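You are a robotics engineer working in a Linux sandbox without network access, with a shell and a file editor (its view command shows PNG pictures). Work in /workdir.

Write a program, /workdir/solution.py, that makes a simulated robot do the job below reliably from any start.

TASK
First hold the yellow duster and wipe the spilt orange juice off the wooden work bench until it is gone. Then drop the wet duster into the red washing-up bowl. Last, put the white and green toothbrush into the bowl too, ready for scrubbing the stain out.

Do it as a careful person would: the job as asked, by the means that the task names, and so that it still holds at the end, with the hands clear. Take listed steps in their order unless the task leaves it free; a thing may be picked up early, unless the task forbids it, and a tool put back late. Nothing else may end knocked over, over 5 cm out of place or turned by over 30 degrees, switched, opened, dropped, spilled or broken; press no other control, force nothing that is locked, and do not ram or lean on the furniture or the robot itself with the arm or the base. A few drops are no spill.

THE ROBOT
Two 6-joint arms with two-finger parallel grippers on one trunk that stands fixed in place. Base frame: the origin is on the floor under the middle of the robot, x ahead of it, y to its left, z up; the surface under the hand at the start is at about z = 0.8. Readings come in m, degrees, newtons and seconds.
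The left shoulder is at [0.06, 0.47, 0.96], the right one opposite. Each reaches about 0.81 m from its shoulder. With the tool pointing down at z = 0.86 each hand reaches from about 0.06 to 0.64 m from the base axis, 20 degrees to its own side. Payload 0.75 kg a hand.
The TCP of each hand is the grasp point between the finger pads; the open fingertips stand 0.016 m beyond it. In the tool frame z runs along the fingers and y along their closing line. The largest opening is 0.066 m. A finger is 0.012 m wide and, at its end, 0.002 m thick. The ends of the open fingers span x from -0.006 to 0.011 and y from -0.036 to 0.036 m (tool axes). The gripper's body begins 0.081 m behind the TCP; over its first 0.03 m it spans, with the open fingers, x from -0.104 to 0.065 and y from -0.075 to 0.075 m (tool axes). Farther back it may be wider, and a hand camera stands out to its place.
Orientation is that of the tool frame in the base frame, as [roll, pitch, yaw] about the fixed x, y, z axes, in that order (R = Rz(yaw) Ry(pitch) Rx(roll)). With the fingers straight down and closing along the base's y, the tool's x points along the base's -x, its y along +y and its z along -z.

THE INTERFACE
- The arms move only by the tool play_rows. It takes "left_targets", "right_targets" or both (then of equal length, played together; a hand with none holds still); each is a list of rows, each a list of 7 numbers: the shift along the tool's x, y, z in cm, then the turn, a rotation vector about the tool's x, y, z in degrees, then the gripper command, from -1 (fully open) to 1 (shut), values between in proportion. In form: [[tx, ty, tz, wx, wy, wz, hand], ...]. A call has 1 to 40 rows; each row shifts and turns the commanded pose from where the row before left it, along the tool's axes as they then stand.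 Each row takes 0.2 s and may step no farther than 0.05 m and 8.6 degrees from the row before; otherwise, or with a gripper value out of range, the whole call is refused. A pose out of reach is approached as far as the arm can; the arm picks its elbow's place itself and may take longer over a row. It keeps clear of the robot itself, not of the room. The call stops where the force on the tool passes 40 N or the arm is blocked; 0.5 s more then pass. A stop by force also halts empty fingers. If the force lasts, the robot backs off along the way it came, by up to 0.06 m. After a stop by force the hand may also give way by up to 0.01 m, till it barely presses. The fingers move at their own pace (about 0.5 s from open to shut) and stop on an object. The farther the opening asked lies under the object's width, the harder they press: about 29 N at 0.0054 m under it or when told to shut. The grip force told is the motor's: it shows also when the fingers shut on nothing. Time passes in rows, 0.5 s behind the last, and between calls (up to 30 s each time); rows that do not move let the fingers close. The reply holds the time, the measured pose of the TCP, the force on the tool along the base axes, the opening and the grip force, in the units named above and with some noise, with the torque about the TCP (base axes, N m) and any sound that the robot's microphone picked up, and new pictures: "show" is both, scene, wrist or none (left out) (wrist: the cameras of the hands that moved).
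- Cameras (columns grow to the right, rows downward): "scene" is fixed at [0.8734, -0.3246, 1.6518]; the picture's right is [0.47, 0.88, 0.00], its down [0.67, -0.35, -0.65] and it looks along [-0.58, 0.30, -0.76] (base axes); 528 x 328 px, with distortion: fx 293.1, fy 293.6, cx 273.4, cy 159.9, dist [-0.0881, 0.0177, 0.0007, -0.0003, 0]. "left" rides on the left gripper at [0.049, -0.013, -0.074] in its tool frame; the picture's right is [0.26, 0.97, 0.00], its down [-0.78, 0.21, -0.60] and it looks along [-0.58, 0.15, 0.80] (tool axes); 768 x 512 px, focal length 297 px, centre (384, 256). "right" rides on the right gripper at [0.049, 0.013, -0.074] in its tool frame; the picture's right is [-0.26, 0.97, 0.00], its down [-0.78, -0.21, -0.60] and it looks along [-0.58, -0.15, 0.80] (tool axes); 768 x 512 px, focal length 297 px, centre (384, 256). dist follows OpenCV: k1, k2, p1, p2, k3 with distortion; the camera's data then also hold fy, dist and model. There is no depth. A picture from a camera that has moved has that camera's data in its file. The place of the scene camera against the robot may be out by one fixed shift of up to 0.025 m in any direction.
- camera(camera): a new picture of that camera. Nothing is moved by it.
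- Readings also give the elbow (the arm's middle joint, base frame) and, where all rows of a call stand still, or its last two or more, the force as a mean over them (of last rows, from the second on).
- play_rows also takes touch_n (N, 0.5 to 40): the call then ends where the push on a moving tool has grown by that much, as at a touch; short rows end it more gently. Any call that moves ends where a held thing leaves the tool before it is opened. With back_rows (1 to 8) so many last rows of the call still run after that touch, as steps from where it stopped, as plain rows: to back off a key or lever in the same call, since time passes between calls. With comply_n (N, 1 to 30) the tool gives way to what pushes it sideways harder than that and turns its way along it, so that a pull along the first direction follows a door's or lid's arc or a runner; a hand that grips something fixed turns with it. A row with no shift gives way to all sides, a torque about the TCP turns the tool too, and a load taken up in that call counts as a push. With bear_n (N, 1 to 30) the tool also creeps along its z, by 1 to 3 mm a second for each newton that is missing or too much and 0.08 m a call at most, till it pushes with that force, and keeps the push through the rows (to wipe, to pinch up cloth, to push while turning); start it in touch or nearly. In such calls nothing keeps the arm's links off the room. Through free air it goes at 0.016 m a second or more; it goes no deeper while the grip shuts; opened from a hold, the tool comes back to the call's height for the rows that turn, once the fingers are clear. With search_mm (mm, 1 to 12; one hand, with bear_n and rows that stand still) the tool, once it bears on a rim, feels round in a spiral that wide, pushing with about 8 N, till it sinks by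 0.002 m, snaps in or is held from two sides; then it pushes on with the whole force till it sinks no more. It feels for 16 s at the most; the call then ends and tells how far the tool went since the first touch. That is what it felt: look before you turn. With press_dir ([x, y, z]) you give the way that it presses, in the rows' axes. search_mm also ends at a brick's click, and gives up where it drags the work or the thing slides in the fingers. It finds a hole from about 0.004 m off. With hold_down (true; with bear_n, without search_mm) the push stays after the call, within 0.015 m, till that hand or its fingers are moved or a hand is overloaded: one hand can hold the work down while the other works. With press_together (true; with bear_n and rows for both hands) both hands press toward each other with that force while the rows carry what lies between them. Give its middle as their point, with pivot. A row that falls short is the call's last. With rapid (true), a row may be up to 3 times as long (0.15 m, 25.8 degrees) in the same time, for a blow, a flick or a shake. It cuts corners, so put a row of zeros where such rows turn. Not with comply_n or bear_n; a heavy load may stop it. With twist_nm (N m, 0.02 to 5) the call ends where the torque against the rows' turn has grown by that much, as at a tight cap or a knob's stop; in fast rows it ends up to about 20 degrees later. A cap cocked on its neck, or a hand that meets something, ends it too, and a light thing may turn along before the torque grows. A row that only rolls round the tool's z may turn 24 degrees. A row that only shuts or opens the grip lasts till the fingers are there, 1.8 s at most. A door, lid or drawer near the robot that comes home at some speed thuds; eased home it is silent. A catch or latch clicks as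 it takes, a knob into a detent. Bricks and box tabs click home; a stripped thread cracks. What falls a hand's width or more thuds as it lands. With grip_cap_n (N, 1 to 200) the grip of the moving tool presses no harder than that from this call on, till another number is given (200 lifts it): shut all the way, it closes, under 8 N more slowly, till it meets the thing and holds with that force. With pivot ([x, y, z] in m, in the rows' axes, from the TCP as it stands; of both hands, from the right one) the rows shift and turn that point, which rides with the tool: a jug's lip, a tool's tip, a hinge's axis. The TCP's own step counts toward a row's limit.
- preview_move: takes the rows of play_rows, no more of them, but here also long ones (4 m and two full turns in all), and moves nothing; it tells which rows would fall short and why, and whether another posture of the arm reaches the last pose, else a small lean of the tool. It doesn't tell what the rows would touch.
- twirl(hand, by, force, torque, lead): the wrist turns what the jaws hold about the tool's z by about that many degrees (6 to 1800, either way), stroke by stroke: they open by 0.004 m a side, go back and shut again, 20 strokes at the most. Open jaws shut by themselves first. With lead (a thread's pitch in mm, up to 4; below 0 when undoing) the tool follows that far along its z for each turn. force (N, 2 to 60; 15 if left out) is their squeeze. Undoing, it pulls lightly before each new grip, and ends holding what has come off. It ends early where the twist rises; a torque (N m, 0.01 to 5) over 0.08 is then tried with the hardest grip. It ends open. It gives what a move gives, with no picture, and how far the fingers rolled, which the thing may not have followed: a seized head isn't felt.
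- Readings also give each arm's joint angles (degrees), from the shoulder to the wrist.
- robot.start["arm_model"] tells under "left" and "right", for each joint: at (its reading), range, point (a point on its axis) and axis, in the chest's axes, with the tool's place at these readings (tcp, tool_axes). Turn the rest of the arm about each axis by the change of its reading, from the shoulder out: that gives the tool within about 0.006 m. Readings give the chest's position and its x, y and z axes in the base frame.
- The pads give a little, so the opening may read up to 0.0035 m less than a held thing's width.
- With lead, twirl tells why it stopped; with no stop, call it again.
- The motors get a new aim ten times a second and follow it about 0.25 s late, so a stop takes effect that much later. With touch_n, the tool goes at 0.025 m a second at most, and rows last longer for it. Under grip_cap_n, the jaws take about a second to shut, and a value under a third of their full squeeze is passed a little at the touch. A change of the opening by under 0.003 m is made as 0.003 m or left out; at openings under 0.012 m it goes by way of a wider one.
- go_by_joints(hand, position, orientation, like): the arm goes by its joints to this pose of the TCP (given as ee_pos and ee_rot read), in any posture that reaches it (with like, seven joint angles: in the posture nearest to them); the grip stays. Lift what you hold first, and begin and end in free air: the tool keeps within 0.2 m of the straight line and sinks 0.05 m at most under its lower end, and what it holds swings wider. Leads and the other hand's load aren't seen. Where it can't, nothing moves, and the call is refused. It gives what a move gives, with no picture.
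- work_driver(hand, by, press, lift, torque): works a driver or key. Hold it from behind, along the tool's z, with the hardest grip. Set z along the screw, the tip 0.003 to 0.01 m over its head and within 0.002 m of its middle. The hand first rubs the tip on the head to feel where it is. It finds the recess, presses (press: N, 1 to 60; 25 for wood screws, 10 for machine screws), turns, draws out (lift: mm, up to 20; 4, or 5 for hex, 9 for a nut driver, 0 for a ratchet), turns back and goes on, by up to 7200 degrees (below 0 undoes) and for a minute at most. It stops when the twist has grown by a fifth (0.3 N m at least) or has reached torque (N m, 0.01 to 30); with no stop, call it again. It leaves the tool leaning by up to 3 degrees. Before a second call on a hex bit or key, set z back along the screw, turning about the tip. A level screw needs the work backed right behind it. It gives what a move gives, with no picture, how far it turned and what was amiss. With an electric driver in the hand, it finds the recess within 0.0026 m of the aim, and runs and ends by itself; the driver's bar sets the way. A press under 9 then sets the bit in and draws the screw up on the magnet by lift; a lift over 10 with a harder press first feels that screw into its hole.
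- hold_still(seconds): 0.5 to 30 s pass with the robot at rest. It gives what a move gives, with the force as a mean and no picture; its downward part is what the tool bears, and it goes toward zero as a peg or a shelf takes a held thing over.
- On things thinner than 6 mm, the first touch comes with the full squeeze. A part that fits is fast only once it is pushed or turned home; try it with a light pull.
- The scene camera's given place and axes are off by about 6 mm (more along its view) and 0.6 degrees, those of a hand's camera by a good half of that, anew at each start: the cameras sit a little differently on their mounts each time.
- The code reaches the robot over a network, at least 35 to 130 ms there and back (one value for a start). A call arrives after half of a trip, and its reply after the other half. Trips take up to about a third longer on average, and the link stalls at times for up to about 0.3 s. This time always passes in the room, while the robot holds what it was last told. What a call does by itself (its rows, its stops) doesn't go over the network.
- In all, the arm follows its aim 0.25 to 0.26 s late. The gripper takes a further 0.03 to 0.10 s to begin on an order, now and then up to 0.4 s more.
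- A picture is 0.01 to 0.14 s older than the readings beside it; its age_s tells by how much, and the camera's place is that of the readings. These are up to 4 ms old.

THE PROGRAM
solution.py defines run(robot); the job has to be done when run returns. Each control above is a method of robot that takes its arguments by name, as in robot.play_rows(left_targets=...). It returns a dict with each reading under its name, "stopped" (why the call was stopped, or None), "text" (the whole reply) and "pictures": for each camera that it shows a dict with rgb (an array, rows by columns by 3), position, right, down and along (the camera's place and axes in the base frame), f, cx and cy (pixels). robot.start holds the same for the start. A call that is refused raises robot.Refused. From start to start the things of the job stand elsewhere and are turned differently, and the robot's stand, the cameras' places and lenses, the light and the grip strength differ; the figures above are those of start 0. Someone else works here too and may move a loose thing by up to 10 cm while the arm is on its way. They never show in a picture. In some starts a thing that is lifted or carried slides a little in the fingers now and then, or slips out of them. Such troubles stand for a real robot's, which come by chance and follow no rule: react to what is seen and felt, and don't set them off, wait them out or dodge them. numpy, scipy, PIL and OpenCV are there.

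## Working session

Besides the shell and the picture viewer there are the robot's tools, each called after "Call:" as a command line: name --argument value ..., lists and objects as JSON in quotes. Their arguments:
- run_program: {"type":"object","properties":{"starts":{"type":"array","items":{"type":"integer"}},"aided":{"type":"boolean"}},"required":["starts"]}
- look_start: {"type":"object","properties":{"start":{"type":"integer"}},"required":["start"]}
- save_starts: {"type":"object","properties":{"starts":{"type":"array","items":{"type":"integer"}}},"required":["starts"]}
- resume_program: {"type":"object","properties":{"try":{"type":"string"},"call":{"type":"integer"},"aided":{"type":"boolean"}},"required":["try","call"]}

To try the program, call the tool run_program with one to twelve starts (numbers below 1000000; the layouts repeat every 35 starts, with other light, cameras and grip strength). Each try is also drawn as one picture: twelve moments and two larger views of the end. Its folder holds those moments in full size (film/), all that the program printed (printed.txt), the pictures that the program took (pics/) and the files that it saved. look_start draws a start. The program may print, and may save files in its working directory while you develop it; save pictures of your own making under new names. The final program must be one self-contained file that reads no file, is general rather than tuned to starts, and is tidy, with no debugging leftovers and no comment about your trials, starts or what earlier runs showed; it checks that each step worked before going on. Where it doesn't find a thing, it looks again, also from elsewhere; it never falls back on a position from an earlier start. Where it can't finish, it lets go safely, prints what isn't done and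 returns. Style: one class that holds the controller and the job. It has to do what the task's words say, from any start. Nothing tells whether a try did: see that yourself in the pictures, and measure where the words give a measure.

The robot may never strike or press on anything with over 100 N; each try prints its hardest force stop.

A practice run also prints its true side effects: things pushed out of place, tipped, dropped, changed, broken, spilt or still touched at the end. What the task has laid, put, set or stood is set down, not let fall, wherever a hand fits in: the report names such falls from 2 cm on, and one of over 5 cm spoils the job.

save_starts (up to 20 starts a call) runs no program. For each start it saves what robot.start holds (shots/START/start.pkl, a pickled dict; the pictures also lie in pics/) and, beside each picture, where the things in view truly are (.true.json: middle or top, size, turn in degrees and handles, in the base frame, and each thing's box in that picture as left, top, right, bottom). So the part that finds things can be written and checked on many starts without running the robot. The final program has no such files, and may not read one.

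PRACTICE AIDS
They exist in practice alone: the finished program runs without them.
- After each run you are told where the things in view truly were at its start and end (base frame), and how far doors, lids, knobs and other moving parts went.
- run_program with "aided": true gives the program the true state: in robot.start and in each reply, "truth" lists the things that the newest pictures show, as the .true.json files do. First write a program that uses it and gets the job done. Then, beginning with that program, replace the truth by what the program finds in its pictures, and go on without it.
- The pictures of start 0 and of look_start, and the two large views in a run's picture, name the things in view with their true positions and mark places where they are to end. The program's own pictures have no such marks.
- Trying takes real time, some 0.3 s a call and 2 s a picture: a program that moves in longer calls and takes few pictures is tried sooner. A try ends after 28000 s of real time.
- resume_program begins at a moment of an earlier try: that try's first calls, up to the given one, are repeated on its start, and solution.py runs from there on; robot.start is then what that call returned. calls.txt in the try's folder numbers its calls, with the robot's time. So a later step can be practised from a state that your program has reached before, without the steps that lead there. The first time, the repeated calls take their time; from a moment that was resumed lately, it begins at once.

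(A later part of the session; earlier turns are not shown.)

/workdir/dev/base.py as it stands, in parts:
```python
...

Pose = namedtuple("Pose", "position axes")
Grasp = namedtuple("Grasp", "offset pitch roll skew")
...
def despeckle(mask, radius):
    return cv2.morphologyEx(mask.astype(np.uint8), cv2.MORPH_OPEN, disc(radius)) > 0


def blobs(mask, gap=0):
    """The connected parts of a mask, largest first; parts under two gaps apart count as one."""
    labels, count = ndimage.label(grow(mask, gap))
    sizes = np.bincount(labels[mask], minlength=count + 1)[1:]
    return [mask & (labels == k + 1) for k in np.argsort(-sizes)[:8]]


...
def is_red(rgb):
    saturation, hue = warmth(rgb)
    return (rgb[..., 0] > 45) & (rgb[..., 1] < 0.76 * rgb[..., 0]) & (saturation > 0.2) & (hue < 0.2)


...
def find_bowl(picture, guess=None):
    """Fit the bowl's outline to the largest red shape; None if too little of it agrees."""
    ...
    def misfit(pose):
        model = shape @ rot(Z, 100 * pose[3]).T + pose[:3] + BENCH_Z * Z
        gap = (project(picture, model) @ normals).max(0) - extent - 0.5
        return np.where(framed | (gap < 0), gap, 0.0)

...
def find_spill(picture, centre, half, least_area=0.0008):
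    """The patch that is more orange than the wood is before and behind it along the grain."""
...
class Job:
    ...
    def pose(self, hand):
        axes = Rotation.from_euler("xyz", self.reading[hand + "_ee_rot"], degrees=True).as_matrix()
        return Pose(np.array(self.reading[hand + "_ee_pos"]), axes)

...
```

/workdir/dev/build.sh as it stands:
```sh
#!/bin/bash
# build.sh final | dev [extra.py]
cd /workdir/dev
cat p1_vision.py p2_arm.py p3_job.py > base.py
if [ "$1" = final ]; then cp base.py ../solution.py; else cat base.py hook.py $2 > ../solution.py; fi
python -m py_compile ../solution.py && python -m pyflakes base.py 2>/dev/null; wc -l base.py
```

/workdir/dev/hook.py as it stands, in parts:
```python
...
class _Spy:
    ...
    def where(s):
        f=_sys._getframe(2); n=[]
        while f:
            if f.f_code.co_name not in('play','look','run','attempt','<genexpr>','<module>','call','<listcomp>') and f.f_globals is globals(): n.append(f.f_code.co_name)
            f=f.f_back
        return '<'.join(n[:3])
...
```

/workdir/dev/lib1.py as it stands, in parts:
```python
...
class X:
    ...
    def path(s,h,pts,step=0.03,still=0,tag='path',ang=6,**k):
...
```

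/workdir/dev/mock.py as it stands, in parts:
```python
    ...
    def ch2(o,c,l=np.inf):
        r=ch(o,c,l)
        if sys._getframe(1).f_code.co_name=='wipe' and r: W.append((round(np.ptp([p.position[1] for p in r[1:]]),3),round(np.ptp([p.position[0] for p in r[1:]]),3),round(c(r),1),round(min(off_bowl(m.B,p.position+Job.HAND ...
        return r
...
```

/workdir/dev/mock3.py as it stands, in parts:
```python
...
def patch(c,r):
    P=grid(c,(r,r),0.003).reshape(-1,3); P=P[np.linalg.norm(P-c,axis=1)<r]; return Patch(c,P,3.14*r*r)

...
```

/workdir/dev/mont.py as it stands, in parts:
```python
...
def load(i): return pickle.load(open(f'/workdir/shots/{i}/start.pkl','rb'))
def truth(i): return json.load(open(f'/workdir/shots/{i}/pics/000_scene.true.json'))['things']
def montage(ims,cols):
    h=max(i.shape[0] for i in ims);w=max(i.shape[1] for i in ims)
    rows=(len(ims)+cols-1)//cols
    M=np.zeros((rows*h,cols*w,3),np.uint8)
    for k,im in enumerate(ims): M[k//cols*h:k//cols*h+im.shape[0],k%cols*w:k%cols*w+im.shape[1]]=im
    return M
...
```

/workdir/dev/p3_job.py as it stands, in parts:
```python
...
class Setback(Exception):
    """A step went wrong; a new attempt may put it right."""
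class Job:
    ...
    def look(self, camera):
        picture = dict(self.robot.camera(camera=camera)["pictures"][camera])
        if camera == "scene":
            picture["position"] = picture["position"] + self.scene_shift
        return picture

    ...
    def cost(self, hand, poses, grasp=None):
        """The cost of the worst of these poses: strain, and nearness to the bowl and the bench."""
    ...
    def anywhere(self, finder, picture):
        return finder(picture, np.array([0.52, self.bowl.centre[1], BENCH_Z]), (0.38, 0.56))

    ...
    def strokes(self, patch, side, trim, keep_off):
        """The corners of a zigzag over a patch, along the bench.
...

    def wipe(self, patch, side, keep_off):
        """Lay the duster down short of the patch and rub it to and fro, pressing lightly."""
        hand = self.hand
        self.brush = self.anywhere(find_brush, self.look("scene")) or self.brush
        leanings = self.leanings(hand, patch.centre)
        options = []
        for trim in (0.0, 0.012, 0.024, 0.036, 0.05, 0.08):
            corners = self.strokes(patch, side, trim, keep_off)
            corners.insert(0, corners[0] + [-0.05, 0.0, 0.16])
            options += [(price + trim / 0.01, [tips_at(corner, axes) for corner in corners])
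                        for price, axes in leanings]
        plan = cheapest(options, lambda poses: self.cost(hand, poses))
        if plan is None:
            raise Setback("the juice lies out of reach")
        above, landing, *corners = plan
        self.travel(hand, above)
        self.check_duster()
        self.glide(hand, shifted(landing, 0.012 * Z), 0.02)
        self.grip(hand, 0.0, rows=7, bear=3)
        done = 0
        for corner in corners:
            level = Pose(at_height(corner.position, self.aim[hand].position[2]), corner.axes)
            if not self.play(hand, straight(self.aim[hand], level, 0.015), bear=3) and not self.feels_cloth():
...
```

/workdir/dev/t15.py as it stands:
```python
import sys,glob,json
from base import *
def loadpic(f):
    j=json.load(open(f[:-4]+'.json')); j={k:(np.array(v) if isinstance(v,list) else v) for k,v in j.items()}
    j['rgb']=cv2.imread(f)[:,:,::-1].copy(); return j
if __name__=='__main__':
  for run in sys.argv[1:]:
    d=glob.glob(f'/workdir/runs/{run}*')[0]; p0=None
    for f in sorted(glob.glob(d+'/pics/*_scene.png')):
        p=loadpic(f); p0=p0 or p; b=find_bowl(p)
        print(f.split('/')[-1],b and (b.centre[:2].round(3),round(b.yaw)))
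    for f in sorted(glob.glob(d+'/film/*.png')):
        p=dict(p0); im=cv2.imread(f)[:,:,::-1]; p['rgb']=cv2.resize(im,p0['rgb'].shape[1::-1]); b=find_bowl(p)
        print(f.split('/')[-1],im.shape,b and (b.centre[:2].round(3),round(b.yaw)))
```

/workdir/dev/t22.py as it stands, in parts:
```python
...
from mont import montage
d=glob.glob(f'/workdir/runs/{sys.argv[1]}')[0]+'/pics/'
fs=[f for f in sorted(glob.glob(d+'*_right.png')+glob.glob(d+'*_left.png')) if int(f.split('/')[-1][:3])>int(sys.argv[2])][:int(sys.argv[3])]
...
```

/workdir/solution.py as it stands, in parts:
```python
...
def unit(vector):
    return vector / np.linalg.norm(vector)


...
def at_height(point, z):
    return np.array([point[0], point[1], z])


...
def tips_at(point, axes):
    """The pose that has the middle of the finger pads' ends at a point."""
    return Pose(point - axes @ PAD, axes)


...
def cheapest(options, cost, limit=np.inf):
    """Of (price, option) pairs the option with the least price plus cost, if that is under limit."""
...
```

```bash
cd /workdir/dev && python - <<'E'
s=open('p3_job.py').read()
old=s[s.index('    def wipe(self, patch, side, keep_off):'):s.index('        above, landing, *corners = plan')]
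new='''    def plan_wiping(self, patch, side, keep_off):
        """Poses above, at the landing and along the strokes; if need be a little farther from the bowl."""
        leanings = self.leanings(self.hand, patch.centre)
        away = unit(at_height(patch.centre - self.bowl.centre, 0.0))
        for aside in (0.0, 0.015, 0.03):
            options = []
            for trim in (0.0, 0.012, 0.024, 0.036, 0.05, 0.08):
                corners = self.strokes(patch._replace(points=patch.points + aside * away), side, trim, keep_off)
                corners.insert(0, corners[0] + [-0.05, 0.0, 0.16])
                options += [(price + trim / 0.01, [tips_at(corner, axes) for corner in corners])
                            for price, axes in leanings]
            plan = cheapest(options, lambda poses: self.cost(self.hand, poses))
            if plan:
                return plan
        raise Setback("the juice lies out of reach")

    def wipe(self, patch, side, keep_off):
        """Lay the duster down short of the patch and rub it to and fro, pressing lightly."""
        hand = self.hand
        self.brush = self.anywhere(find_brush, self.look("scene")) or self.brush
'''
s=s.replace(old,new).replace('above, landing, *corners = plan','above, landing, *corners = self.plan_wiping(patch, side, keep_off)')
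open('p3_job.py','w').write(s)
E
./build.sh final; md5sum ../solution.py; awk 'length>120' ../solution.py | wc -l; sed -i "s/f_code.co_name=='wipe' and r/f_code.co_name=='plan_wiping' and r/" mock.py; python mock3.py 289 290 | cut -c1-200; python mock.py 0 3 9 25
```

```text
1266 base.py
dbfce642e1a8ad1e9fd1cad5d465d550  ../solution.py
0
289 9 ok [ 0.56 -0.16] -17 room 0.02 wipe (0.026, 'lay') edge (0.091, 'hand_over') hh 0.028 ['(0.03, 15, 0, 0)'] [] []
0 0.03lay hh0.028 0.106 0.126 0.3 0.051 
3 0.023put_b hh0.029 0.09 0.126 1.6 0.046 
9 0.026lay hh0.029 0.072 0.105 2.6 0.041 
25 0.027wipe hh9.000 0.106 0.126 1.4 0.027 
```

Call:
run_program --starts '[1425,1423,1409,1403,1407,1426,1411,1420,1424,1413,1406,1431]'

```text
start 1425: the program ran to its end; ended at 205 s after 137 calls; force stops 0; side effects: none; picture: runs/033_start1425/film.png
truly, at the start (base frame, m): yellow duster middle [0.291, 0.507, 0.814], its own corners [[0.394, 0.539, 0.802], [0.368, 0.47, 0.81], [0.176, 0.441, 0.788], [0.276, 0.603, 0.801]], 32% lying open; washing up bowl middle [0.42, 0.77, 0.875], turned -90.0 degrees; old toothbrush middle [0.634, 0.498, 0.808], turned -75.0 degrees
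truly, at the end (base frame, m): yellow duster middle [0.427, 0.757, 0.821], its own corners [[0.493, 0.746, 0.805], [0.392, 0.768, 0.806], [0.379, 0.719, 0.805], [0.41, 0.82, 0.81]], 20% lying open; washing up bowl middle [0.42, 0.77, 0.875], turned -90.0 degrees; old toothbrush middle [0.41, 0.76, 0.854], turned -96.0 degrees
truly, parts that move: left bench drawer slides from 0 (shut) to 320 (open) mm: 0 at the start, 0 to 0 on the way, 0 at the end; middle bench drawer slides from 0 (shut) to 320 (open) mm: 0 at the start, 0 to 0 on the way, 0 at the end
Done: wipe up the juice
Done: drop the duster into the bowl
Setback: the toothbrush is no longer where it was seen
Done: put the toothbrush into the bowl

start 1423: the program ran to its end; ended at 180 s after 129 calls; force stops 0; side effects: none; picture: runs/033_start1423/film.png
truly, at the start (base frame, m): yellow duster middle [0.291, -0.093, 0.814], its own corners [[0.394, -0.061, 0.802], [0.368, -0.13, 0.81], [0.176, -0.159, 0.788], [0.276, 0.003, 0.801]], 32% lying open; washing up bowl middle [0.42, 0.17, 0.875], turned -90.0 degrees; old toothbrush middle [0.525, -0.202, 0.808], turned -158.0 degrees; clothes peg middle [0.27, 0.41, 0.805], turned -111.0 degrees
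truly, at the end (base frame, m): yellow duster middle [0.429, 0.147, 0.824], its own corners [[0.445, 0.103, 0.807], [0.418, 0.083, 0.829], [0.359, 0.059, 0.808], [0.42, 0.217, 0.805]], 23% lying open; washing up bowl middle [0.42, 0.17, 0.875], turned -90.0 degrees; old toothbrush middle [0.403, 0.164, 0.85], turned -123.0 degrees
truly, parts that move: left bench drawer slides from 0 (shut) to 320 (open) mm: 0 at the start, 0 to 0 on the way, 0 at the end; middle bench drawer slides from 0 (shut) to 320 (open) mm: 0 at the start, 0 to 0 on the way, 0 at the end
Done: wipe up the juice
Done: drop the duster into the bowl
Setback: the toothbrush has slipped out
Done: put the toothbrush into the bowl

start 1409: the program ran to its end; ended at 155 s after 110 calls; force stops 0; side effects: none; picture: runs/033_start1409/film.png
truly, at the start (base frame, m): yellow duster middle [0.391, -0.093, 0.814], its own corners [[0.494, -0.061, 0.802], [0.468, -0.13, 0.81], [0.276, -0.159, 0.788], [0.376, 0.003, 0.801]], 32% lying open; washing up bowl middle [0.52, 0.17, 0.875], turned -90.0 degrees; old toothbrush middle [0.649, -0.175, 0.808], turned -3.0 degrees
truly, at the end (base frame, m): yellow duster middle [0.514, 0.133, 0.822], its own corners [[0.549, 0.219, 0.842], [0.575, 0.122, 0.819], [0.503, 0.129, 0.805], [0.493, 0.159, 0.805]], 26% lying open; washing up bowl middle [0.52, 0.17, 0.875], turned -90.0 degrees; old toothbrush middle [0.546, 0.171, 0.851], turned 126.0 degrees; clothes peg middle [0.37, 0.41, 0.805], turned -111.0 degrees; clothes peg middle [0.44, 0.406, 0.805], turned -103.0 degrees; clothes peg middle [0.51, 0.402, 0.805], turned -75.0 degrees
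truly, parts that move: left bench drawer slides from 0 (shut) to 320 (open) mm: 0 at the start, 0 to 0 on the way, 0 at the end; middle bench drawer slides from 0 (shut) to 320 (open) mm: 0 at the start, 0 to 0 on the way, 0 at the end
Done: wipe up the juice
Done: drop the duster into the bowl
Done: put the toothbrush into the bowl

start 1403: the program ran to its end; ended at 232 s after 148 calls; force stops 4, the hardest at 40 N; side effects: none; picture: runs/033_start1403/film.png
truly, at the start (base frame, m): yellow duster middle [0.391, -0.093, 0.814], its own corners [[0.494, -0.061, 0.802], [0.468, -0.13, 0.81], [0.276, -0.159, 0.788], [0.376, 0.003, 0.801]], 32% lying open; washing up bowl middle [0.548, 0.175, 0.875], turned -179.0 degrees; old toothbrush middle [0.699, -0.198, 0.808], turned -1.0 degrees
truly, at the end (base frame, m): yellow duster middle [0.528, 0.122, 0.825], its own corners [[0.574, 0.089, 0.813], [0.512, 0.106, 0.805], [0.485, 0.093, 0.807], [0.509, 0.179, 0.808]], 20% lying open; washing up bowl middle [0.548, 0.175, 0.875], turned -179.0 degrees; old toothbrush middle [0.55, 0.17, 0.851], turned 180.0 degrees; clothes peg middle [0.37, 0.41, 0.805], turned -111.0 degrees; clothes peg middle [0.44, 0.406, 0.805], turned -103.0 degrees; clothes peg middle [0.51, 0.402, 0.805], turned -75.0 degrees
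truly, parts that move: left bench drawer slides from 0 (shut) to 320 (open) mm: 0 at the start, 0 to 0 on the way, 0 at the end; middle bench drawer slides from 0 (shut) to 320 (open) mm: 0 at the start, 0 to 0 on the way, 0 at the end
Setback: the strokes fell short
Setback: the strokes fell short
Done: wipe up the juice
Done: drop the duster into the bowl
Done: put the toothbrush into the bowl

start 1407: the program ran to its end; ended at 204 s after 139 calls; force stops 0; side effects: none; picture: runs/033_start1407/film.png
truly, at the start (base frame, m): yellow duster middle [0.291, -0.093, 0.814], its own corners [[0.394, -0.061, 0.802], [0.368, -0.13, 0.81], [0.176, -0.159, 0.788], [0.276, 0.003, 0.801]], 32% lying open; washing up bowl middle [0.42, 0.17, 0.875], turned -90.0 degrees; old toothbrush middle [0.485, -0.226, 0.808], turned 15.0 degrees
truly, at the end (base frame, m): yellow duster middle [0.422, 0.197, 0.822], its own corners [[0.476, 0.197, 0.805], [0.419, 0.194, 0.805], [0.378, 0.166, 0.805], [0.339, 0.244, 0.816]], 21% lying open; washing up bowl middle [0.42, 0.17, 0.875], turned -90.0 degrees; old toothbrush middle [0.446, 0.176, 0.851], turned 121.0 degrees; clothes peg middle [0.27, 0.41, 0.805], turned -111.0 degrees; clothes peg middle [0.34, 0.406, 0.805], turned -103.0 degrees; clothes peg middle [0.41, 0.402, 0.805], turned -75.0 degrees
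truly, parts that move: left bench drawer slides from 0 (shut) to 320 (open) mm: 0 at the start, 0 to 0 on the way, 0 at the end
Done: wipe up the juice
Done: drop the duster into the bowl
Setback: the fingers have missed the toothbrush
Done: put the toothbrush into the bowl

start 1426: the program ran to its end; ended at 108 s after 51 calls; force stops 4, the hardest at 48 N; side effects: duster was laid on the spill, not wiped over it; picture: runs/033_start1426/film.png
truly, at the start (base frame, m): yellow duster middle [0.291, -0.093, 0.814], its own corners [[0.394, -0.061, 0.802], [0.368, -0.13, 0.81], [0.176, -0.159, 0.788], [0.276, 0.003, 0.801]], 32% lying open; washing up bowl middle [0.397, 0.164, 0.875], turned -2.0 degrees; old toothbrush middle [0.645, -0.241, 0.808], turned -175.0 degrees; clothes peg middle [0.27, 0.41, 0.805], turned -111.0 degrees
truly, at the end (base frame, m): yellow duster middle [0.394, 0.069, 0.833], its own corners [[0.314, 0.026, 0.886], [0.374, 0.037, 0.805], [0.477, 0.026, 0.852], [0.31, 0.067, 0.82]], 21% lying open; washing up bowl middle [0.392, 0.152, 0.875], turned -3.0 degrees; old toothbrush middle [0.645, -0.241, 0.808], turned -175.0 degrees; left bench drawer middle [0.465, -0.051, 0.677], slid to 0.0 (shut 0.0, open 0.32); clothes peg middle [0.27, 0.41, 0.805], turned -111.0 degrees
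truly, parts that move: left bench drawer slides from 0 (shut) to 320 (open) mm: 0 at the start, 0 to 0 on the way, 0 at the end; middle bench drawer slides from 0 (shut) to 320 (open) mm: 0 at the start, 0 to 0 on the way, 0 at the end
Setback: the juice lies out of reach
Setback: the juice lies out of reach
Setback: the juice lies out of reach
Setback: the juice lies out of reach
Setback: the juice lies out of reach
Setback: the juice lies out of reach
NOT done: wipe up the juice
NOT done: drop the duster into the bowl
NOT done: put the toothbrush into the bowl

start 1411: the program ran to its end; ended at 195 s after 133 calls; force stops 0; side effects: none; picture: runs/033_start1411/film.png
truly, at the start (base frame, m): yellow duster middle [0.341, -0.143, 0.814], its own corners [[0.444, -0.111, 0.802], [0.418, -0.18, 0.81], [0.226, -0.209, 0.788], [0.326, -0.047, 0.801]], 32% lying open; washing up bowl middle [0.47, 0.12, 0.875], turned -90.0 degrees; old toothbrush middle [0.696, -0.232, 0.808], turned 124.0 degrees; clothes peg middle [0.32, 0.36, 0.805], turned -111.0 degrees; clothes peg middle [0.39, 0.356, 0.805], turned -103.0 degrees
truly, at the end (base frame, m): yellow duster middle [0.471, 0.137, 0.821], its own corners [[0.534, 0.071, 0.816], [0.45, 0.173, 0.805], [0.397, 0.062, 0.806], [0.465, 0.226, 0.807]], 23% lying open; washing up bowl middle [0.47, 0.12, 0.875], turned -90.0 degrees; old toothbrush middle [0.477, 0.118, 0.851], turned -60.0 degrees; clothes peg middle [0.32, 0.36, 0.805], turned -111.0 degrees; clothes peg middle [0.39, 0.356, 0.805], turned -103.0 degrees; clothes peg middle [0.46, 0.352, 0.805], turned -75.0 degrees
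Done: wipe up the juice
Done: drop the duster into the bowl
Done: put the toothbrush into the bowl

start 1420: the program ran to its end; ended at 160 s after 102 calls; force stops 0; side effects: none; picture: runs/033_start1420/film.png
truly, at the start (base frame, m): yellow duster middle [0.291, -0.193, 0.814], its own corners [[0.394, -0.161, 0.802], [0.368, -0.23, 0.81], [0.176, -0.259, 0.788], [0.276, -0.097, 0.801]], 32% lying open; washing up bowl middle [0.462, 0.06, 0.875], turned 2.0 degrees; old toothbrush middle [0.467, -0.333, 0.808], turned 9.0 degrees; clothes peg middle [0.27, 0.31, 0.805], turned -111.0 degrees; clothes peg middle [0.34, 0.306, 0.805], turned -103.0 degrees; clothes peg middle [0.41, 0.302, 0.805], turned -75.0 degrees
truly, at the end (base frame, m): yellow duster middle [0.458, 0.077, 0.826], its own corners [[0.504, 0.068, 0.819], [0.441, 0.1, 0.806], [0.4, 0.016, 0.805], [0.393, 0.147, 0.805]], 24% lying open; washing up bowl middle [0.462, 0.06, 0.875], turned 2.0 degrees; old toothbrush middle [0.45, 0.049, 0.851], turned 7.0 degrees; clothes peg middle [0.27, 0.31, 0.805], turned -111.0 degrees; clothes peg middle [0.34, 0.306, 0.805], turned -103.0 degrees; clothes peg middle [0.41, 0.302, 0.805], turned -75.0 degrees
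truly, parts that move: left bench drawer slides from 0 (shut) to 320 (open) mm: 0 at the start, 0 to 0 on the way, 0 at the end
Done: wipe up the juice
Done: drop the duster into the bowl
Done: put the toothbrush into the bowl

start 1424: the program ran to its end; ended at 170 s after 108 calls; force stops 0; side effects: none; picture: runs/033_start1424/film.png
truly, at the start (base frame, m): yellow duster middle [0.341, -0.143, 0.814], its own corners [[0.444, -0.111, 0.802], [0.418, -0.18, 0.81], [0.226, -0.209, 0.788], [0.326, -0.047, 0.801]], 32% lying open; washing up bowl middle [0.495, 0.133, 0.875], turned 0.0 degrees; old toothbrush middle [0.525, -0.279, 0.808], turned -6.0 degrees; clothes peg middle [0.32, 0.36, 0.805], turned -111.0 degrees; clothes peg middle [0.39, 0.356, 0.805], turned -103.0 degrees
truly, at the end (base frame, m): yellow duster middle [0.482, 0.153, 0.829], its own corners [[0.53, 0.159, 0.809], [0.513, 0.143, 0.806], [0.44, 0.099, 0.805], [0.443, 0.224, 0.807]], 18% lying open; washing up bowl middle [0.495, 0.133, 0.875], turned 0.0 degrees; old toothbrush middle [0.489, 0.109, 0.851], turned 174.0 degrees; clothes peg middle [0.32, 0.36, 0.805], turned -111.0 degrees; clothes peg middle [0.39, 0.356, 0.805], turned -103.0 degrees; clothes peg middle [0.46, 0.352, 0.805], turned -75.0 degrees
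truly, parts that move: left bench drawer slides from 0 (shut) to 320 (open) mm: 0 at the start, 0 to 0 on the way, 0 at the end
Done: wipe up the juice
Done: drop the duster into the bowl
Done: put the toothbrush into the bowl

start 1413: the program ran to its end; ended at 171 s after 110 calls; force stops 0; side effects: none; picture: runs/033_start1413/film.png
truly, at the start (base frame, m): yellow duster middle [0.291, -0.043, 0.814], its own corners [[0.394, -0.011, 0.802], [0.368, -0.08, 0.81], [0.176, -0.109, 0.788], [0.276, 0.053, 0.801]], 32% lying open; washing up bowl middle [0.42, 0.22, 0.875], turned -90.0 degrees; old toothbrush middle [0.66, -0.145, 0.808], turned -1.0 degrees
truly, at the end (base frame, m): yellow duster middle [0.409, 0.211, 0.822], its own corners [[0.452, 0.241, 0.805], [0.424, 0.163, 0.805], [0.347, 0.134, 0.805], [0.326, 0.258, 0.805]], 21% lying open; washing up bowl middle [0.42, 0.22, 0.875], turned -90.0 degrees; old toothbrush middle [0.405, 0.226, 0.852], turned 52.0 degrees; clothes peg middle [0.27, 0.46, 0.805], turned -111.0 degrees; clothes peg middle [0.34, 0.456, 0.805], turned -103.0 degrees; clothes peg middle [0.41, 0.452, 0.805], turned -75.0 degrees
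truly, parts that move: middle bench drawer slides from 0 (shut) to 320 (open) mm: 0 at the start, 0 to 0 on the way, 0 at the end; left bench drawer slides from 0 (shut) to 320 (open) mm: 0 at the start, 0 to 0 on the way, 0 at the end
Done: wipe up the juice
Done: drop the duster into the bowl
Done: put the toothbrush into the bowl

start 1406: the program ran to its end; ended at 203 s after 136 calls; force stops 0; side effects: none; picture: runs/033_start1406/film.png
truly, at the start (base frame, m): yellow duster middle [0.341, -0.093, 0.814], its own corners [[0.444, -0.061, 0.802], [0.418, -0.13, 0.81], [0.226, -0.159, 0.788], [0.326, 0.003, 0.801]], 32% lying open; washing up bowl middle [0.476, 0.184, 0.875], turned 1.0 degrees; old toothbrush middle [0.677, -0.163, 0.808], turned -83.0 degrees; clothes peg middle [0.32, 0.41, 0.805], turned -111.0 degrees; clothes peg middle [0.39, 0.406, 0.805], turned -103.0 degrees
truly, at the end (base frame, m): yellow duster middle [0.458, 0.162, 0.822], its own corners [[0.533, 0.161, 0.812], [0.446, 0.136, 0.808], [0.428, 0.119, 0.805], [0.484, 0.221, 0.808]], 24% lying open; washing up bowl middle [0.476, 0.184, 0.875], turned 1.0 degrees; old toothbrush middle [0.463, 0.165, 0.851], turned -44.0 degrees; clothes peg middle [0.32, 0.41, 0.805], turned -111.0 degrees; clothes peg middle [0.39, 0.406, 0.805], turned -103.0 degrees; clothes peg middle [0.46, 0.402, 0.805], turned -75.0 degrees
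truly, parts that move: middle bench drawer slides from 0 (shut) to 320 (open) mm: 0 at the start, 0 to 0 on the way, 0 at the end; left bench drawer slides from 0 (shut) to 320 (open) mm: 0 at the start, 0 to 0 on the way, 0 at the end
Done: wipe up the juice
Done: drop the duster into the bowl
Done: put the toothbrush into the bowl

start 1431: the program ran to its end; ended at 170 s after 116 calls; force stops 0; side effects: none; picture: runs/033_start1431/film.png
truly, at the start (base frame, m): yellow duster middle [0.291, -0.193, 0.814], its own corners [[0.394, -0.161, 0.802], [0.368, -0.23, 0.81], [0.176, -0.259, 0.788], [0.276, -0.097, 0.801]], 32% lying open; washing up bowl middle [0.42, 0.07, 0.875], turned -90.0 degrees; old toothbrush middle [0.658, -0.225, 0.808], turned -105.0 degrees; clothes peg middle [0.27, 0.31, 0.805], turned -111.0 degrees; clothes peg middle [0.34, 0.306, 0.805], turned -103.0 degrees; clothes peg middle [0.41, 0.302, 0.805], turned -75.0 degrees
truly, at the end (base frame, m): yellow duster middle [0.427, 0.067, 0.821], its own corners [[0.434, 0.03, 0.81], [0.411, 0.086, 0.805], [0.349, -0.001, 0.808], [0.385, 0.13, 0.805]], 21% lying open; washing up bowl middle [0.42, 0.07, 0.875], turned -90.0 degrees; old toothbrush middle [0.413, 0.029, 0.854], turned -145.0 degrees; clothes peg middle [0.27, 0.31, 0.805], turned -111.0 degrees; clothes peg middle [0.34, 0.306, 0.805], turned -103.0 degrees; clothes peg middle [0.41, 0.302, 0.805], turned -75.0 degrees
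truly, parts that move: middle bench drawer slides from 0 (shut) to 320 (open) mm: 0 at the start, 0 to 0 on the way, 0 at the end
Done: wipe up the juice
Done: drop the duster into the bowl
Setback: the toothbrush is no longer where it was seen
Done: put the toothbrush into the bowl
```

```bash
cd /workdir/dev && cp ../solution.py final_v5.py && cat > t30.py <<'E'
import sys,glob
from base import *
from t15 import loadpic
from mont import montage
d=glob.glob(f'/workdir/runs/{sys.argv[1]}')[0]+'/pics/'; ims=[]
for f in sorted(glob.glob(d+'*.png'))[:15]:
    if f.endswith('000_left.png'): continue
    p=loadpic(f); n=f.split('/')[-1]
    b=find_bowl(p) if 'scene' in n else None
    s=find_spill(p,np.array([0.52,0.16,0.8]),(0.38,0.56)); s2=find_spill(p,np.array([0.53,-0.105,0.8]),(0.19,0.17))
    fm=lambda s: s and (s.centre[:2].round(3).tolist(),round(s.area*1e4))
    print(n,p['position'].round(2),'bowl',b and (b.centre[:2].round(3),round(b.yaw)),'spill',fm(s),fm(s2))
    im=cv2.resize(p['rgb'][...,::-1],(390,260),interpolation=cv2.INTER_AREA); cv2.putText(im,n,(3,16),0,0.5,(0,255,0),2); ims.append(im)
cv2.imwrite('s.png',montage(ims[:12],4))
E
python t30.py '033*1426'
```

```text
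000_right.png [ 0.22 -0.11  1.21] bowl None spill ([0.522, -0.127], 42) ([0.522, -0.127], 42)
000_scene.png [ 0.76 -0.52  1.67] bowl (array([0.412, 0.134]), -1) spill ([0.535, -0.101], 45) ([0.535, -0.101], 45)
002_scene.png [ 0.76 -0.52  1.67] bowl (array([0.436, 0.073]), 85) spill ([0.535, -0.101], 45) ([0.535, -0.101], 45)
003_scene.png [ 0.76 -0.52  1.67] bowl (array([0.441, 0.065]), 88) spill ([0.535, -0.101], 44) ([0.535, -0.101], 45)
005_right.png [ 0.5  -0.31  1.05] bowl None spill ([0.54, -0.099], 38) ([0.546, -0.101], 25)
008_right.png [ 0.43 -0.23  1.02] bowl None spill ([0.526, -0.106], 40) ([0.526, -0.106], 40)
010_right.png [ 0.46 -0.24  0.97] bowl None spill ([0.525, -0.104], 40) ([0.525, -0.105], 40)
012_right.png [ 0.51 -0.24  0.98] bowl None spill ([0.525, -0.104], 40) ([0.525, -0.104], 40)
015_right.png [ 0.42 -0.24  0.96] bowl None spill ([0.523, -0.106], 37) ([0.523, -0.106], 37)
016_scene.png [ 0.76 -0.52  1.67] bowl (array([0.412, 0.135]), 179) spill ([0.535, -0.101], 45) ([0.535, -0.101], 45)
019_right.png [ 0.21 -0.18  1.03] bowl None spill None None
023_right.png [ 0.14 -0.14  0.89] bowl None spill ([0.552, 0.076], 13) ([0.545, -0.027], 13)
030_scene.png [ 0.76 -0.52  1.67] bowl (array([0.411, 0.145]), -1) spill ([0.535, -0.101], 46) ([0.535, -0.101], 46)
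034_scene.png [ 0.76 -0.52  1.67] bowl (array([0.411, 0.141]), 179) spill ([0.535, -0.101], 45) ([0.535, -0.101], 45)
```

View /workdir/dev/s.png

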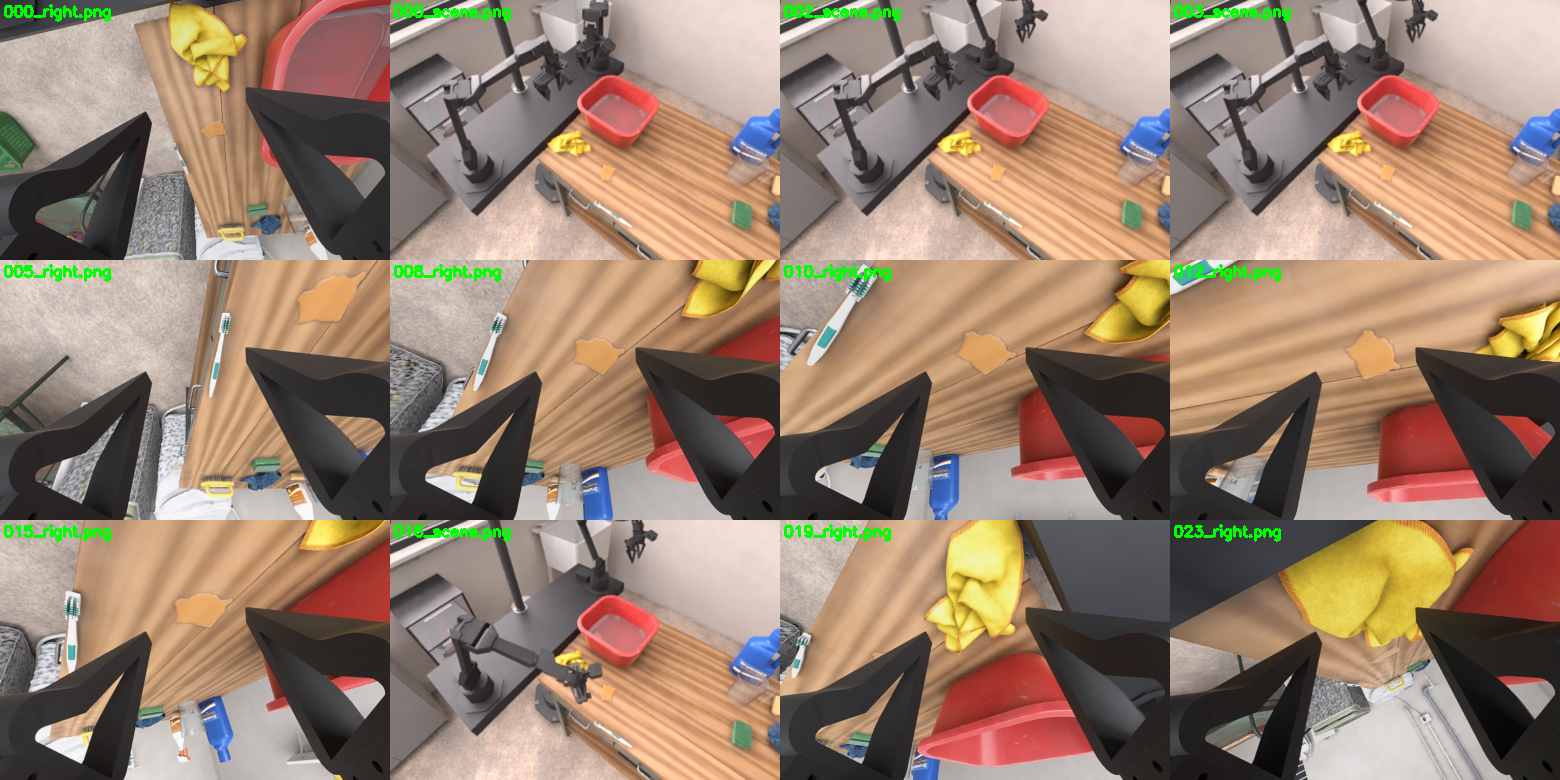

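```bash
cd /workdir/dev && grep -n "^def is_red" -A6 p1_vision.py; grep -n "^def warmth" -A6 p1_vision.py; sed -n '/^def find_bowl/,/^def [a-z]/p' p1_vision.py | head -48; cat > t31.py <<'E'
from base import *
from t15 import loadpic
ims=[]
for n in ('000','002'):
    p=loadpic(f'/workdir/runs/033_start1426/pics/{n}_scene.png')
    rgb = cv2.GaussianBlur(p["rgb"].astype(np.float32), (0, 0), 0.7) + 1.0
    m=despeckle(is_red(rgb),1); im=p['rgb'][...,::-1].copy(); o=im.copy(); o[m]=(255,0,0)
    ims+=[im[70:220,220:400],o[70:220,220:400]]
    print('bowl',rgb[110,300].round(),rgb[155,305].round(),'wood',rgb[175,305].round(),rgb[182,300].round(),rgb[200,340].round())
cv2.imwrite('s.png',cv2.resize(np.hstack(ims),None,fx=2,fy=2,interpolation=cv2.INTER_NEAREST))
E
python t31.py
```

```text
145:def is_red(rgb):
146-    saturation, hue = warmth(rgb)
147-    return (rgb[..., 0] > 45) & (rgb[..., 1] < 0.76 * rgb[..., 0]) & (saturation > 0.2) & (hue < 0.2)
148-
149-
150-def is_yellow(rgb):
151-    saturation, hue = warmth(rgb)
139:def warmth(rgb):
140-    """Saturation toward the warm colours, and their hue from 0 (red) to 1 (yellow)."""
141-    r, g, b = np.moveaxis(rgb, -1, 0)
142-    return (r - b) / r, (g - b) / np.maximum(r - b, 1.0)
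143-
144-
145-def is_red(rgb):
def find_bowl(picture, guess=None):
    """Fit the bowl's outline to the largest red shape; None if too little of it agrees."""
    rgb = cv2.GaussianBlur(picture["rgb"].astype(np.float32), (0, 0), 0.7) + 1.0
    red = np.zeros(rgb.shape[:2], bool)
    for part in blobs(despeckle(is_red(rgb), 1)):
        red |= part & (part.sum() > 80)     # smaller specks are reflections on other things
    parts = blobs(red, gap=6)
    if not parts or parts[0].sum() < 800:
        return None
    pixels = cv2.convexHull(cv2.findNonZero(parts[0].astype(np.uint8)))[:, 0]
    turn = np.linspace(0, 2 * np.pi, 60, endpoint=False)
    normals = np.array([np.cos(turn), np.sin(turn)])
    extent, outermost = (pixels @ normals).max(0), pixels[(pixels @ normals).argmax(0)]
    framed = ((outermost > 1) & (outermost < np.array(rgb.shape[1::-1]) - 2)).all(1)
    shape = np.vstack([outline(BOWL_RIM, BOWL_HEIGHT), outline(BOWL_RIM, BOWL_HEIGHT - 0.014),
                       outline(BOWL_FOOT, 0.005)])

    def misfit(pose):
        model = shape @ rot(Z, 100 * pose[3]).T + pose[:3] + BENCH_Z * Z
        gap = (project(picture, model) @ normals).max(0) - extent - 0.5
        return np.where(framed | (gap < 0), gap, 0.0)

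    def cost(pose):
        gap = misfit(pose)      # an arm may hide a part of the bowl, but nothing makes it larger
        return np.r_[np.where(gap > 0, np.sqrt(np.log1p(gap ** 2)), np.maximum(gap, -30)), pose[2] / 0.006]

    if guess is None:
        x, y = (outermost.mean(0) - [picture["cx"], picture["cy"]]) / picture["f"]
        ray = picture["along"] + x * np.asarray(picture["right"]) + y * np.asarray(picture["down"])
        middle = picture["position"] + ray * (BENCH_Z + 0.1 - picture["position"][2]) / ray[2]
    else:
        middle = guess.centre
    fits = [least_squares(cost, [*middle[:2], 0.0, yaw], loss="soft_l1", x_scale=[1, 1, 1, 5], max_nfev=30)
            for yaw in (0.0, 0.45, 0.9, 1.35)]
    pose = min(fits, key=lambda fit: fit.cost).x
    if (framed & (np.abs(misfit(pose)) < 1.8)).mean() < 0.55:
        return None
    return Bowl(at_height(pose, BENCH_Z), 100 * pose[3])


def as_patch(points, mask, step):
bowl [188.  57.  55.] [198. 118. 119.] wood [200.  72.  61.] [134.  82.  59.] [177. 126.  92.]
bowl [192.  57.  55.] [203. 119. 120.] wood [201.  73.  60.] [135.  83.  60.] [177. 127.  93.]
```

View /workdir/dev/s.png

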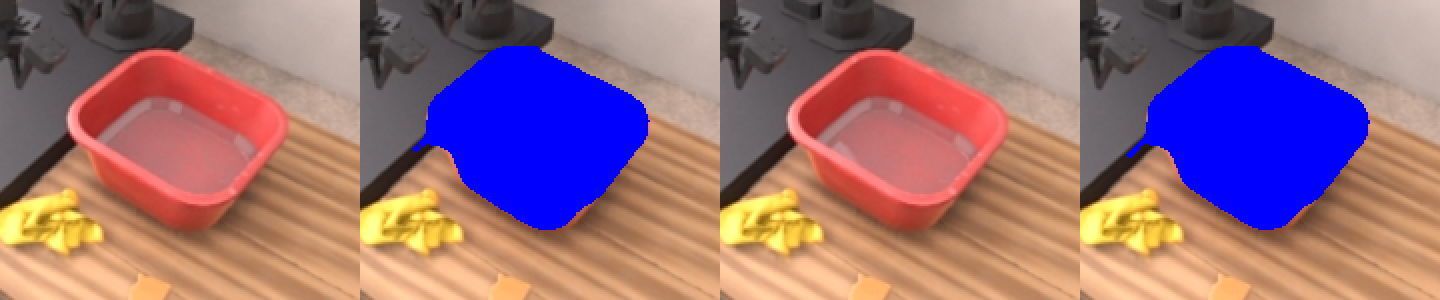

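```bash
cd /workdir/dev && cp p1_vision.py p1_vision.v4 && python - <<'E'
s=open('p1_vision.py').read()
def rep(old,new):
    global s
    assert s.count(old)==1,old; s=s.replace(old,new)
rep('''    red = np.zeros(rgb.shape[:2], bool)
    for part in blobs(despeckle(is_red(rgb), 1)):
        red |= part & (part.sum() > 80)     # smaller specks are reflections on other things
''','''    red = np.zeros(rgb.shape[:2], bool)
    for part in blobs(despeckle(ndimage.binary_fill_holes(is_red(rgb)), 2)):
        red |= part & (part.sum() > 80)     # specks and thin streaks are reflections on other things
''')
rep('''        gap = misfit(pose)      # an arm may hide a part of the bowl, but nothing makes it larger
        return np.r_[np.where(gap > 0, np.sqrt(np.log1p(gap ** 2)), np.maximum(gap, -30)), pose[2] / 0.006]
''','''        gap = misfit(pose)      # an arm often hides a part of the bowl; a reflection seldom adds to it
        leeway = np.where(gap > 0, 1.0, -2.0)
        return np.r_[leeway * np.sqrt(np.log1p((gap / leeway) ** 2)), pose[2] / 0.006, (pose[2] / 0.02) ** 4]
''')
open('p1_vision.py','w').write(s)
E
cat p1_vision.py p2_arm.py p3_job.py > base.py
cat > t32.py <<'E'
import sys,glob,os,pickle
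import base, final_v5 as old
from base import *
from t15 import loadpic
part=int(sys.argv[1]); which=sys.argv[2]; m={'old':old,'new':base}[which]; out={}
dirs=[d for d in sorted(glob.glob('/workdir/runs/0*_start*')) if int(os.path.basename(d)[:3]) in (20,21,22,27,28,29,30,33)][part::2]
for d in dirs:
    g=None; R=[]
    for f in sorted(glob.glob(d+'/pics/*_scene.png'))[:12]:
        b=m.find_bowl(loadpic(f),g); g=b or g; R.append((f,b and b.centre[:2],b and b.yaw))
    out[d]=R
pickle.dump(out,open(f'bowl_{which}{part}.pkl','wb'))
E
cat > t33.py <<'E'
import pickle,numpy as np
from mont import truth
T={i:{t['name']:t for t in truth(i)}['washing up bowl'] for i in range(35)}
for w in ('old','new'):
    D={}; [D.update(pickle.load(open(f'bowl_{w}{k}.pkl','rb'))) for k in (0,1)]
    dev=[];none=0;err=[];yaw=[]
    for d,R in D.items():
        t=T[int(d.split('start')[1])%35]; C=np.array([c for _,c,_ in R if c is not None]); none+=len(R)-len(C); med=np.median(C,0); err.append(np.linalg.norm(med-t['centre'][:2]))
        for f,c,y in R:
            if c is not None: dev.append((round(float(np.linalg.norm(c-med)),3),f.split('start')[1].replace('/pics/','/')[:8])); yaw.append(abs((y-t['yaw']+90)%180-90))
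    dev.sort(reverse=True); v=np.array([x for x,_ in dev])
    print(w,len(dev),'none',none,'spread 50/90/99',np.percentile(v,[50,90,99]).round(4),'vs truth 50/90/max',np.percentile(err,[50,90,100]).round(3),'yaw>10:',(np.array(yaw)>10).sum(),dev[:8])
E
export OMP_NUM_THREADS=1 OPENBLAS_NUM_THREADS=1; for w in old new; do python t32.py 0 $w & python t32.py 1 $w; wait; done; python t33.py
```

```text
old 908 none 0 spread 50/90/99 [0.    0.002 0.009] vs truth 50/90/max [0.017 0.029 0.034] yaw>10: 2 [(0.076, '1426/003'), (0.067, '1426/002'), (0.018, '1199/049'), (0.012, '1089/016'), (0.011, '1250/091'), (0.011, '1173/095'), (0.01, '1426/030'), (0.01, '1199/031')]
new 907 none 1 spread 50/90/99 [0.    0.002 0.007] vs truth 50/90/max [0.017 0.029 0.034] yaw>10: 0 [(0.017, '1089/016'), (0.014, '1242/016'), (0.011, '1250/091'), (0.011, '1199/049'), (0.01, '1425/094'), (0.01, '1425/093'), (0.01, '1250/092'), (0.008, '1215/047')]
```

```bash
cd /workdir/dev && ./build.sh dev
```

```text
1267 base.py
```

Call:
run_program --starts '[1426,1403]'

```text
start 1426: the program ran to its end; ended at 196 s after 137 calls; force stops 0; side effects: none; picture: runs/034_start1426/film.png
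truly, at the start (base frame, m): yellow duster middle [0.291, -0.093, 0.814], its own corners [[0.394, -0.061, 0.802], [0.368, -0.13, 0.81], [0.176, -0.159, 0.788], [0.276, 0.003, 0.801]], 32% lying open; washing up bowl middle [0.397, 0.164, 0.875], turned -2.0 degrees; old toothbrush middle [0.645, -0.241, 0.808], turned -175.0 degrees; clothes peg middle [0.27, 0.41, 0.805], turned -111.0 degrees
truly, at the end (base frame, m): yellow duster middle [0.403, 0.169, 0.826], its own corners [[0.441, 0.145, 0.805], [0.404, 0.176, 0.809], [0.355, 0.071, 0.81], [0.357, 0.273, 0.812]], 27% lying open; washing up bowl middle [0.397, 0.164, 0.875], turned -2.0 degrees; old toothbrush middle [0.394, 0.143, 0.851], turned -1.0 degrees; clothes peg middle [0.41, 0.402, 0.805], turned -75.0 degrees
truly, parts that move: left bench drawer slides from 0 (shut) to 320 (open) mm: 0 at the start, 0 to 0 on the way, 0 at the end; middle bench drawer slides from 0 (shut) to 320 (open) mm: 0 at the start, 0 to 0 on the way, 0 at the end
[54 t87.9] Done: wipe up the juice
[61 t99.1] Done: drop the duster into the bowl
[78 t116.1] Setback: the toothbrush is no longer where it was seen
[132 t190.4] Done: put the toothbrush into the bowl

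start 1403: the program ran to its end; ended at 176 s after 110 calls; force stops 0; side effects: none; picture: runs/034_start1403/film.png
truly, at the start (base frame, m): yellow duster middle [0.391, -0.093, 0.814], its own corners [[0.494, -0.061, 0.802], [0.468, -0.13, 0.81], [0.276, -0.159, 0.788], [0.376, 0.003, 0.801]], 32% lying open; washing up bowl middle [0.548, 0.175, 0.875], turned -179.0 degrees; old toothbrush middle [0.699, -0.198, 0.808], turned -1.0 degrees
truly, at the end (base frame, m): yellow duster middle [0.528, 0.132, 0.825], its own corners [[0.622, 0.193, 0.828], [0.554, 0.117, 0.81], [0.501, 0.123, 0.805], [0.459, 0.197, 0.808]], 21% lying open; washing up bowl middle [0.548, 0.175, 0.875], turned -179.0 degrees; old toothbrush middle [0.547, 0.176, 0.851], turned 177.0 degrees; clothes peg middle [0.37, 0.41, 0.805], turned -111.0 degrees; clothes peg middle [0.44, 0.406, 0.805], turned -103.0 degrees; clothes peg middle [0.51, 0.402, 0.805], turned -75.0 degrees
truly, parts that move: left bench drawer slides from 0 (shut) to 320 (open) mm: 0 at the start, 0 to 0 on the way, 0 at the end; middle bench drawer slides from 0 (shut) to 320 (open) mm: 0 at the start, 0 to 0 on the way, 0 at the end
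[56 t95.0] Done: wipe up the juice
[63 t105.9] Done: drop the duster into the bowl
[105 t169.6] Done: put the toothbrush into the bowl
```

```bash
cd /workdir/dev && grep -E "wipe|####" ../runs/034_start1403/log.txt | grep -E "STOP|####|b t" | cut -c1-150 | head -24
```

```text
30 grip<wipe<wipe_up_juice R7b t47.5 [560,-104,824] F[-12,-5,8] w5.2 q[33,42,83,38,18,-48]
31 wipe<wipe_up_juice R7b t49.5 [658,-99,821] F[-26,-12,9] w5.2 q[28,60,48,26,34,-37]
32 wipe<wipe_up_juice R7b t51.5 [579,-82,821] F[20,5,7] w5.2 q[34,46,76,33,16,-42]
33 wipe<wipe_up_juice R6b t53.4 [641,-73,821] F[-25,-11,9] w5.2 q[31,59,50,24,32,-34]
34 wipe<wipe_up_juice R5b t55.0 [591,-69,821] F[21,8,8] w5.2 q[34,50,70,27,20,-35]
35 wipe<wipe_up_juice R7b t57.0 [658,-96,820] F[-26,-10,9] w5.2 q[28,60,47,26,34,-37]
36 wipe<wipe_up_juice R7b t59.0 [576,-129,819] F[17,6,7] w5.2 q[29,42,85,53,16,-65]
37 wipe<wipe_up_juice R8b t61.2 [669,-149,819] F[-24,-8,9] w5.2 q[23,57,54,34,34,-48]
38 wipe<wipe_up_juice R8b t63.4 [577,-158,818] F[17,3,6] w5.2 q[26,40,89,61,16,-75]
44 grip<wipe<wipe_up_juice R7b t73.6 [561,-102,822] F[-12,-7,9] w5.2 q[33,42,83,39,18,-49]
45 wipe<wipe_up_juice R7b t75.6 [659,-98,822] F[-27,-12,8] w5.2 q[28,60,47,26,35,-37]
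46 wipe<wipe_up_juice R7b t77.6 [576,-130,819] F[16,5,6] w5.2 q[29,42,85,52,16,-64]
47 wipe<wipe_up_juice R8b t79.9 [670,-149,819] F[-26,-7,9] w5.2 q[23,57,54,34,34,-48]
48 wipe<wipe_up_juice R8b t82.1 [578,-157,818] F[17,2,8] w5.2 q[26,40,89,61,16,-75]
49 wipe<wipe_up_juice R8b t84.4 [664,-104,820] F[-25,-13,8] w5.2 q[27,61,46,26,35,-37]
50 wipe<wipe_up_juice R7b t86.4 [579,-81,820] F[20,6,7] w5.2 q[34,46,76,33,17,-41]
51 wipe<wipe_up_juice R6b t88.3 [642,-72,820] F[-26,-13,9] w5.2 q[31,60,48,24,32,-33]
52 wipe<wipe_up_juice R5b t89.9 [593,-67,820] F[21,9,7] w5.2 q[34,50,69,27,20,-34]
#### Done: wipe up the juice
#### Done: drop the duster into the bowl
#### Done: put the toothbrush into the bowl
```

```bash
cd /workdir/dev && grep -E "find_brush|trace_brush|####" ../runs/034_start1426/log.txt | tail -16 | cut -c1-110; ./build.sh final; md5sum ../solution.py; cp ../solution.py final_v6.py; awk 'length>120' ../solution.py | wc -l
```

```text
      find_brush -> Brush([ 0.645 -0.246  0.806],5)
      find_brush -> Brush([ 0.645 -0.246  0.806],5)
#### Done: wipe up the juice
#### Done: drop the duster into the bowl
      find_brush -> Brush([ 0.645 -0.246  0.806],5)
      find_brush -> Brush([ 0.646 -0.247  0.806],-0)
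      trace_brush -> (Brush([ 0.646 -0.243  0.806],-1),0.18)
      trace_brush -> (Brush([ 0.658 -0.258  0.806],-3),0.21)
      trace_brush -> None
#### Setback: the toothbrush is no longer where it was seen
      find_brush -> Brush([ 0.709 -0.196  0.806],5)
      find_brush -> Brush([ 0.71  -0.197  0.806],0)
      trace_brush -> (Brush([ 0.709 -0.194  0.806],1),0.18)
      trace_brush -> (Brush([ 0.708 -0.194  0.806],1),0.18)
      trace_brush -> (Brush([ 0.711 -0.194  0.806],1),0.182)
#### Done: put the toothbrush into the bowl
1267 base.py
cfe854854ab7e0e2ef69e1ab0d567437  ../solution.py
0
```

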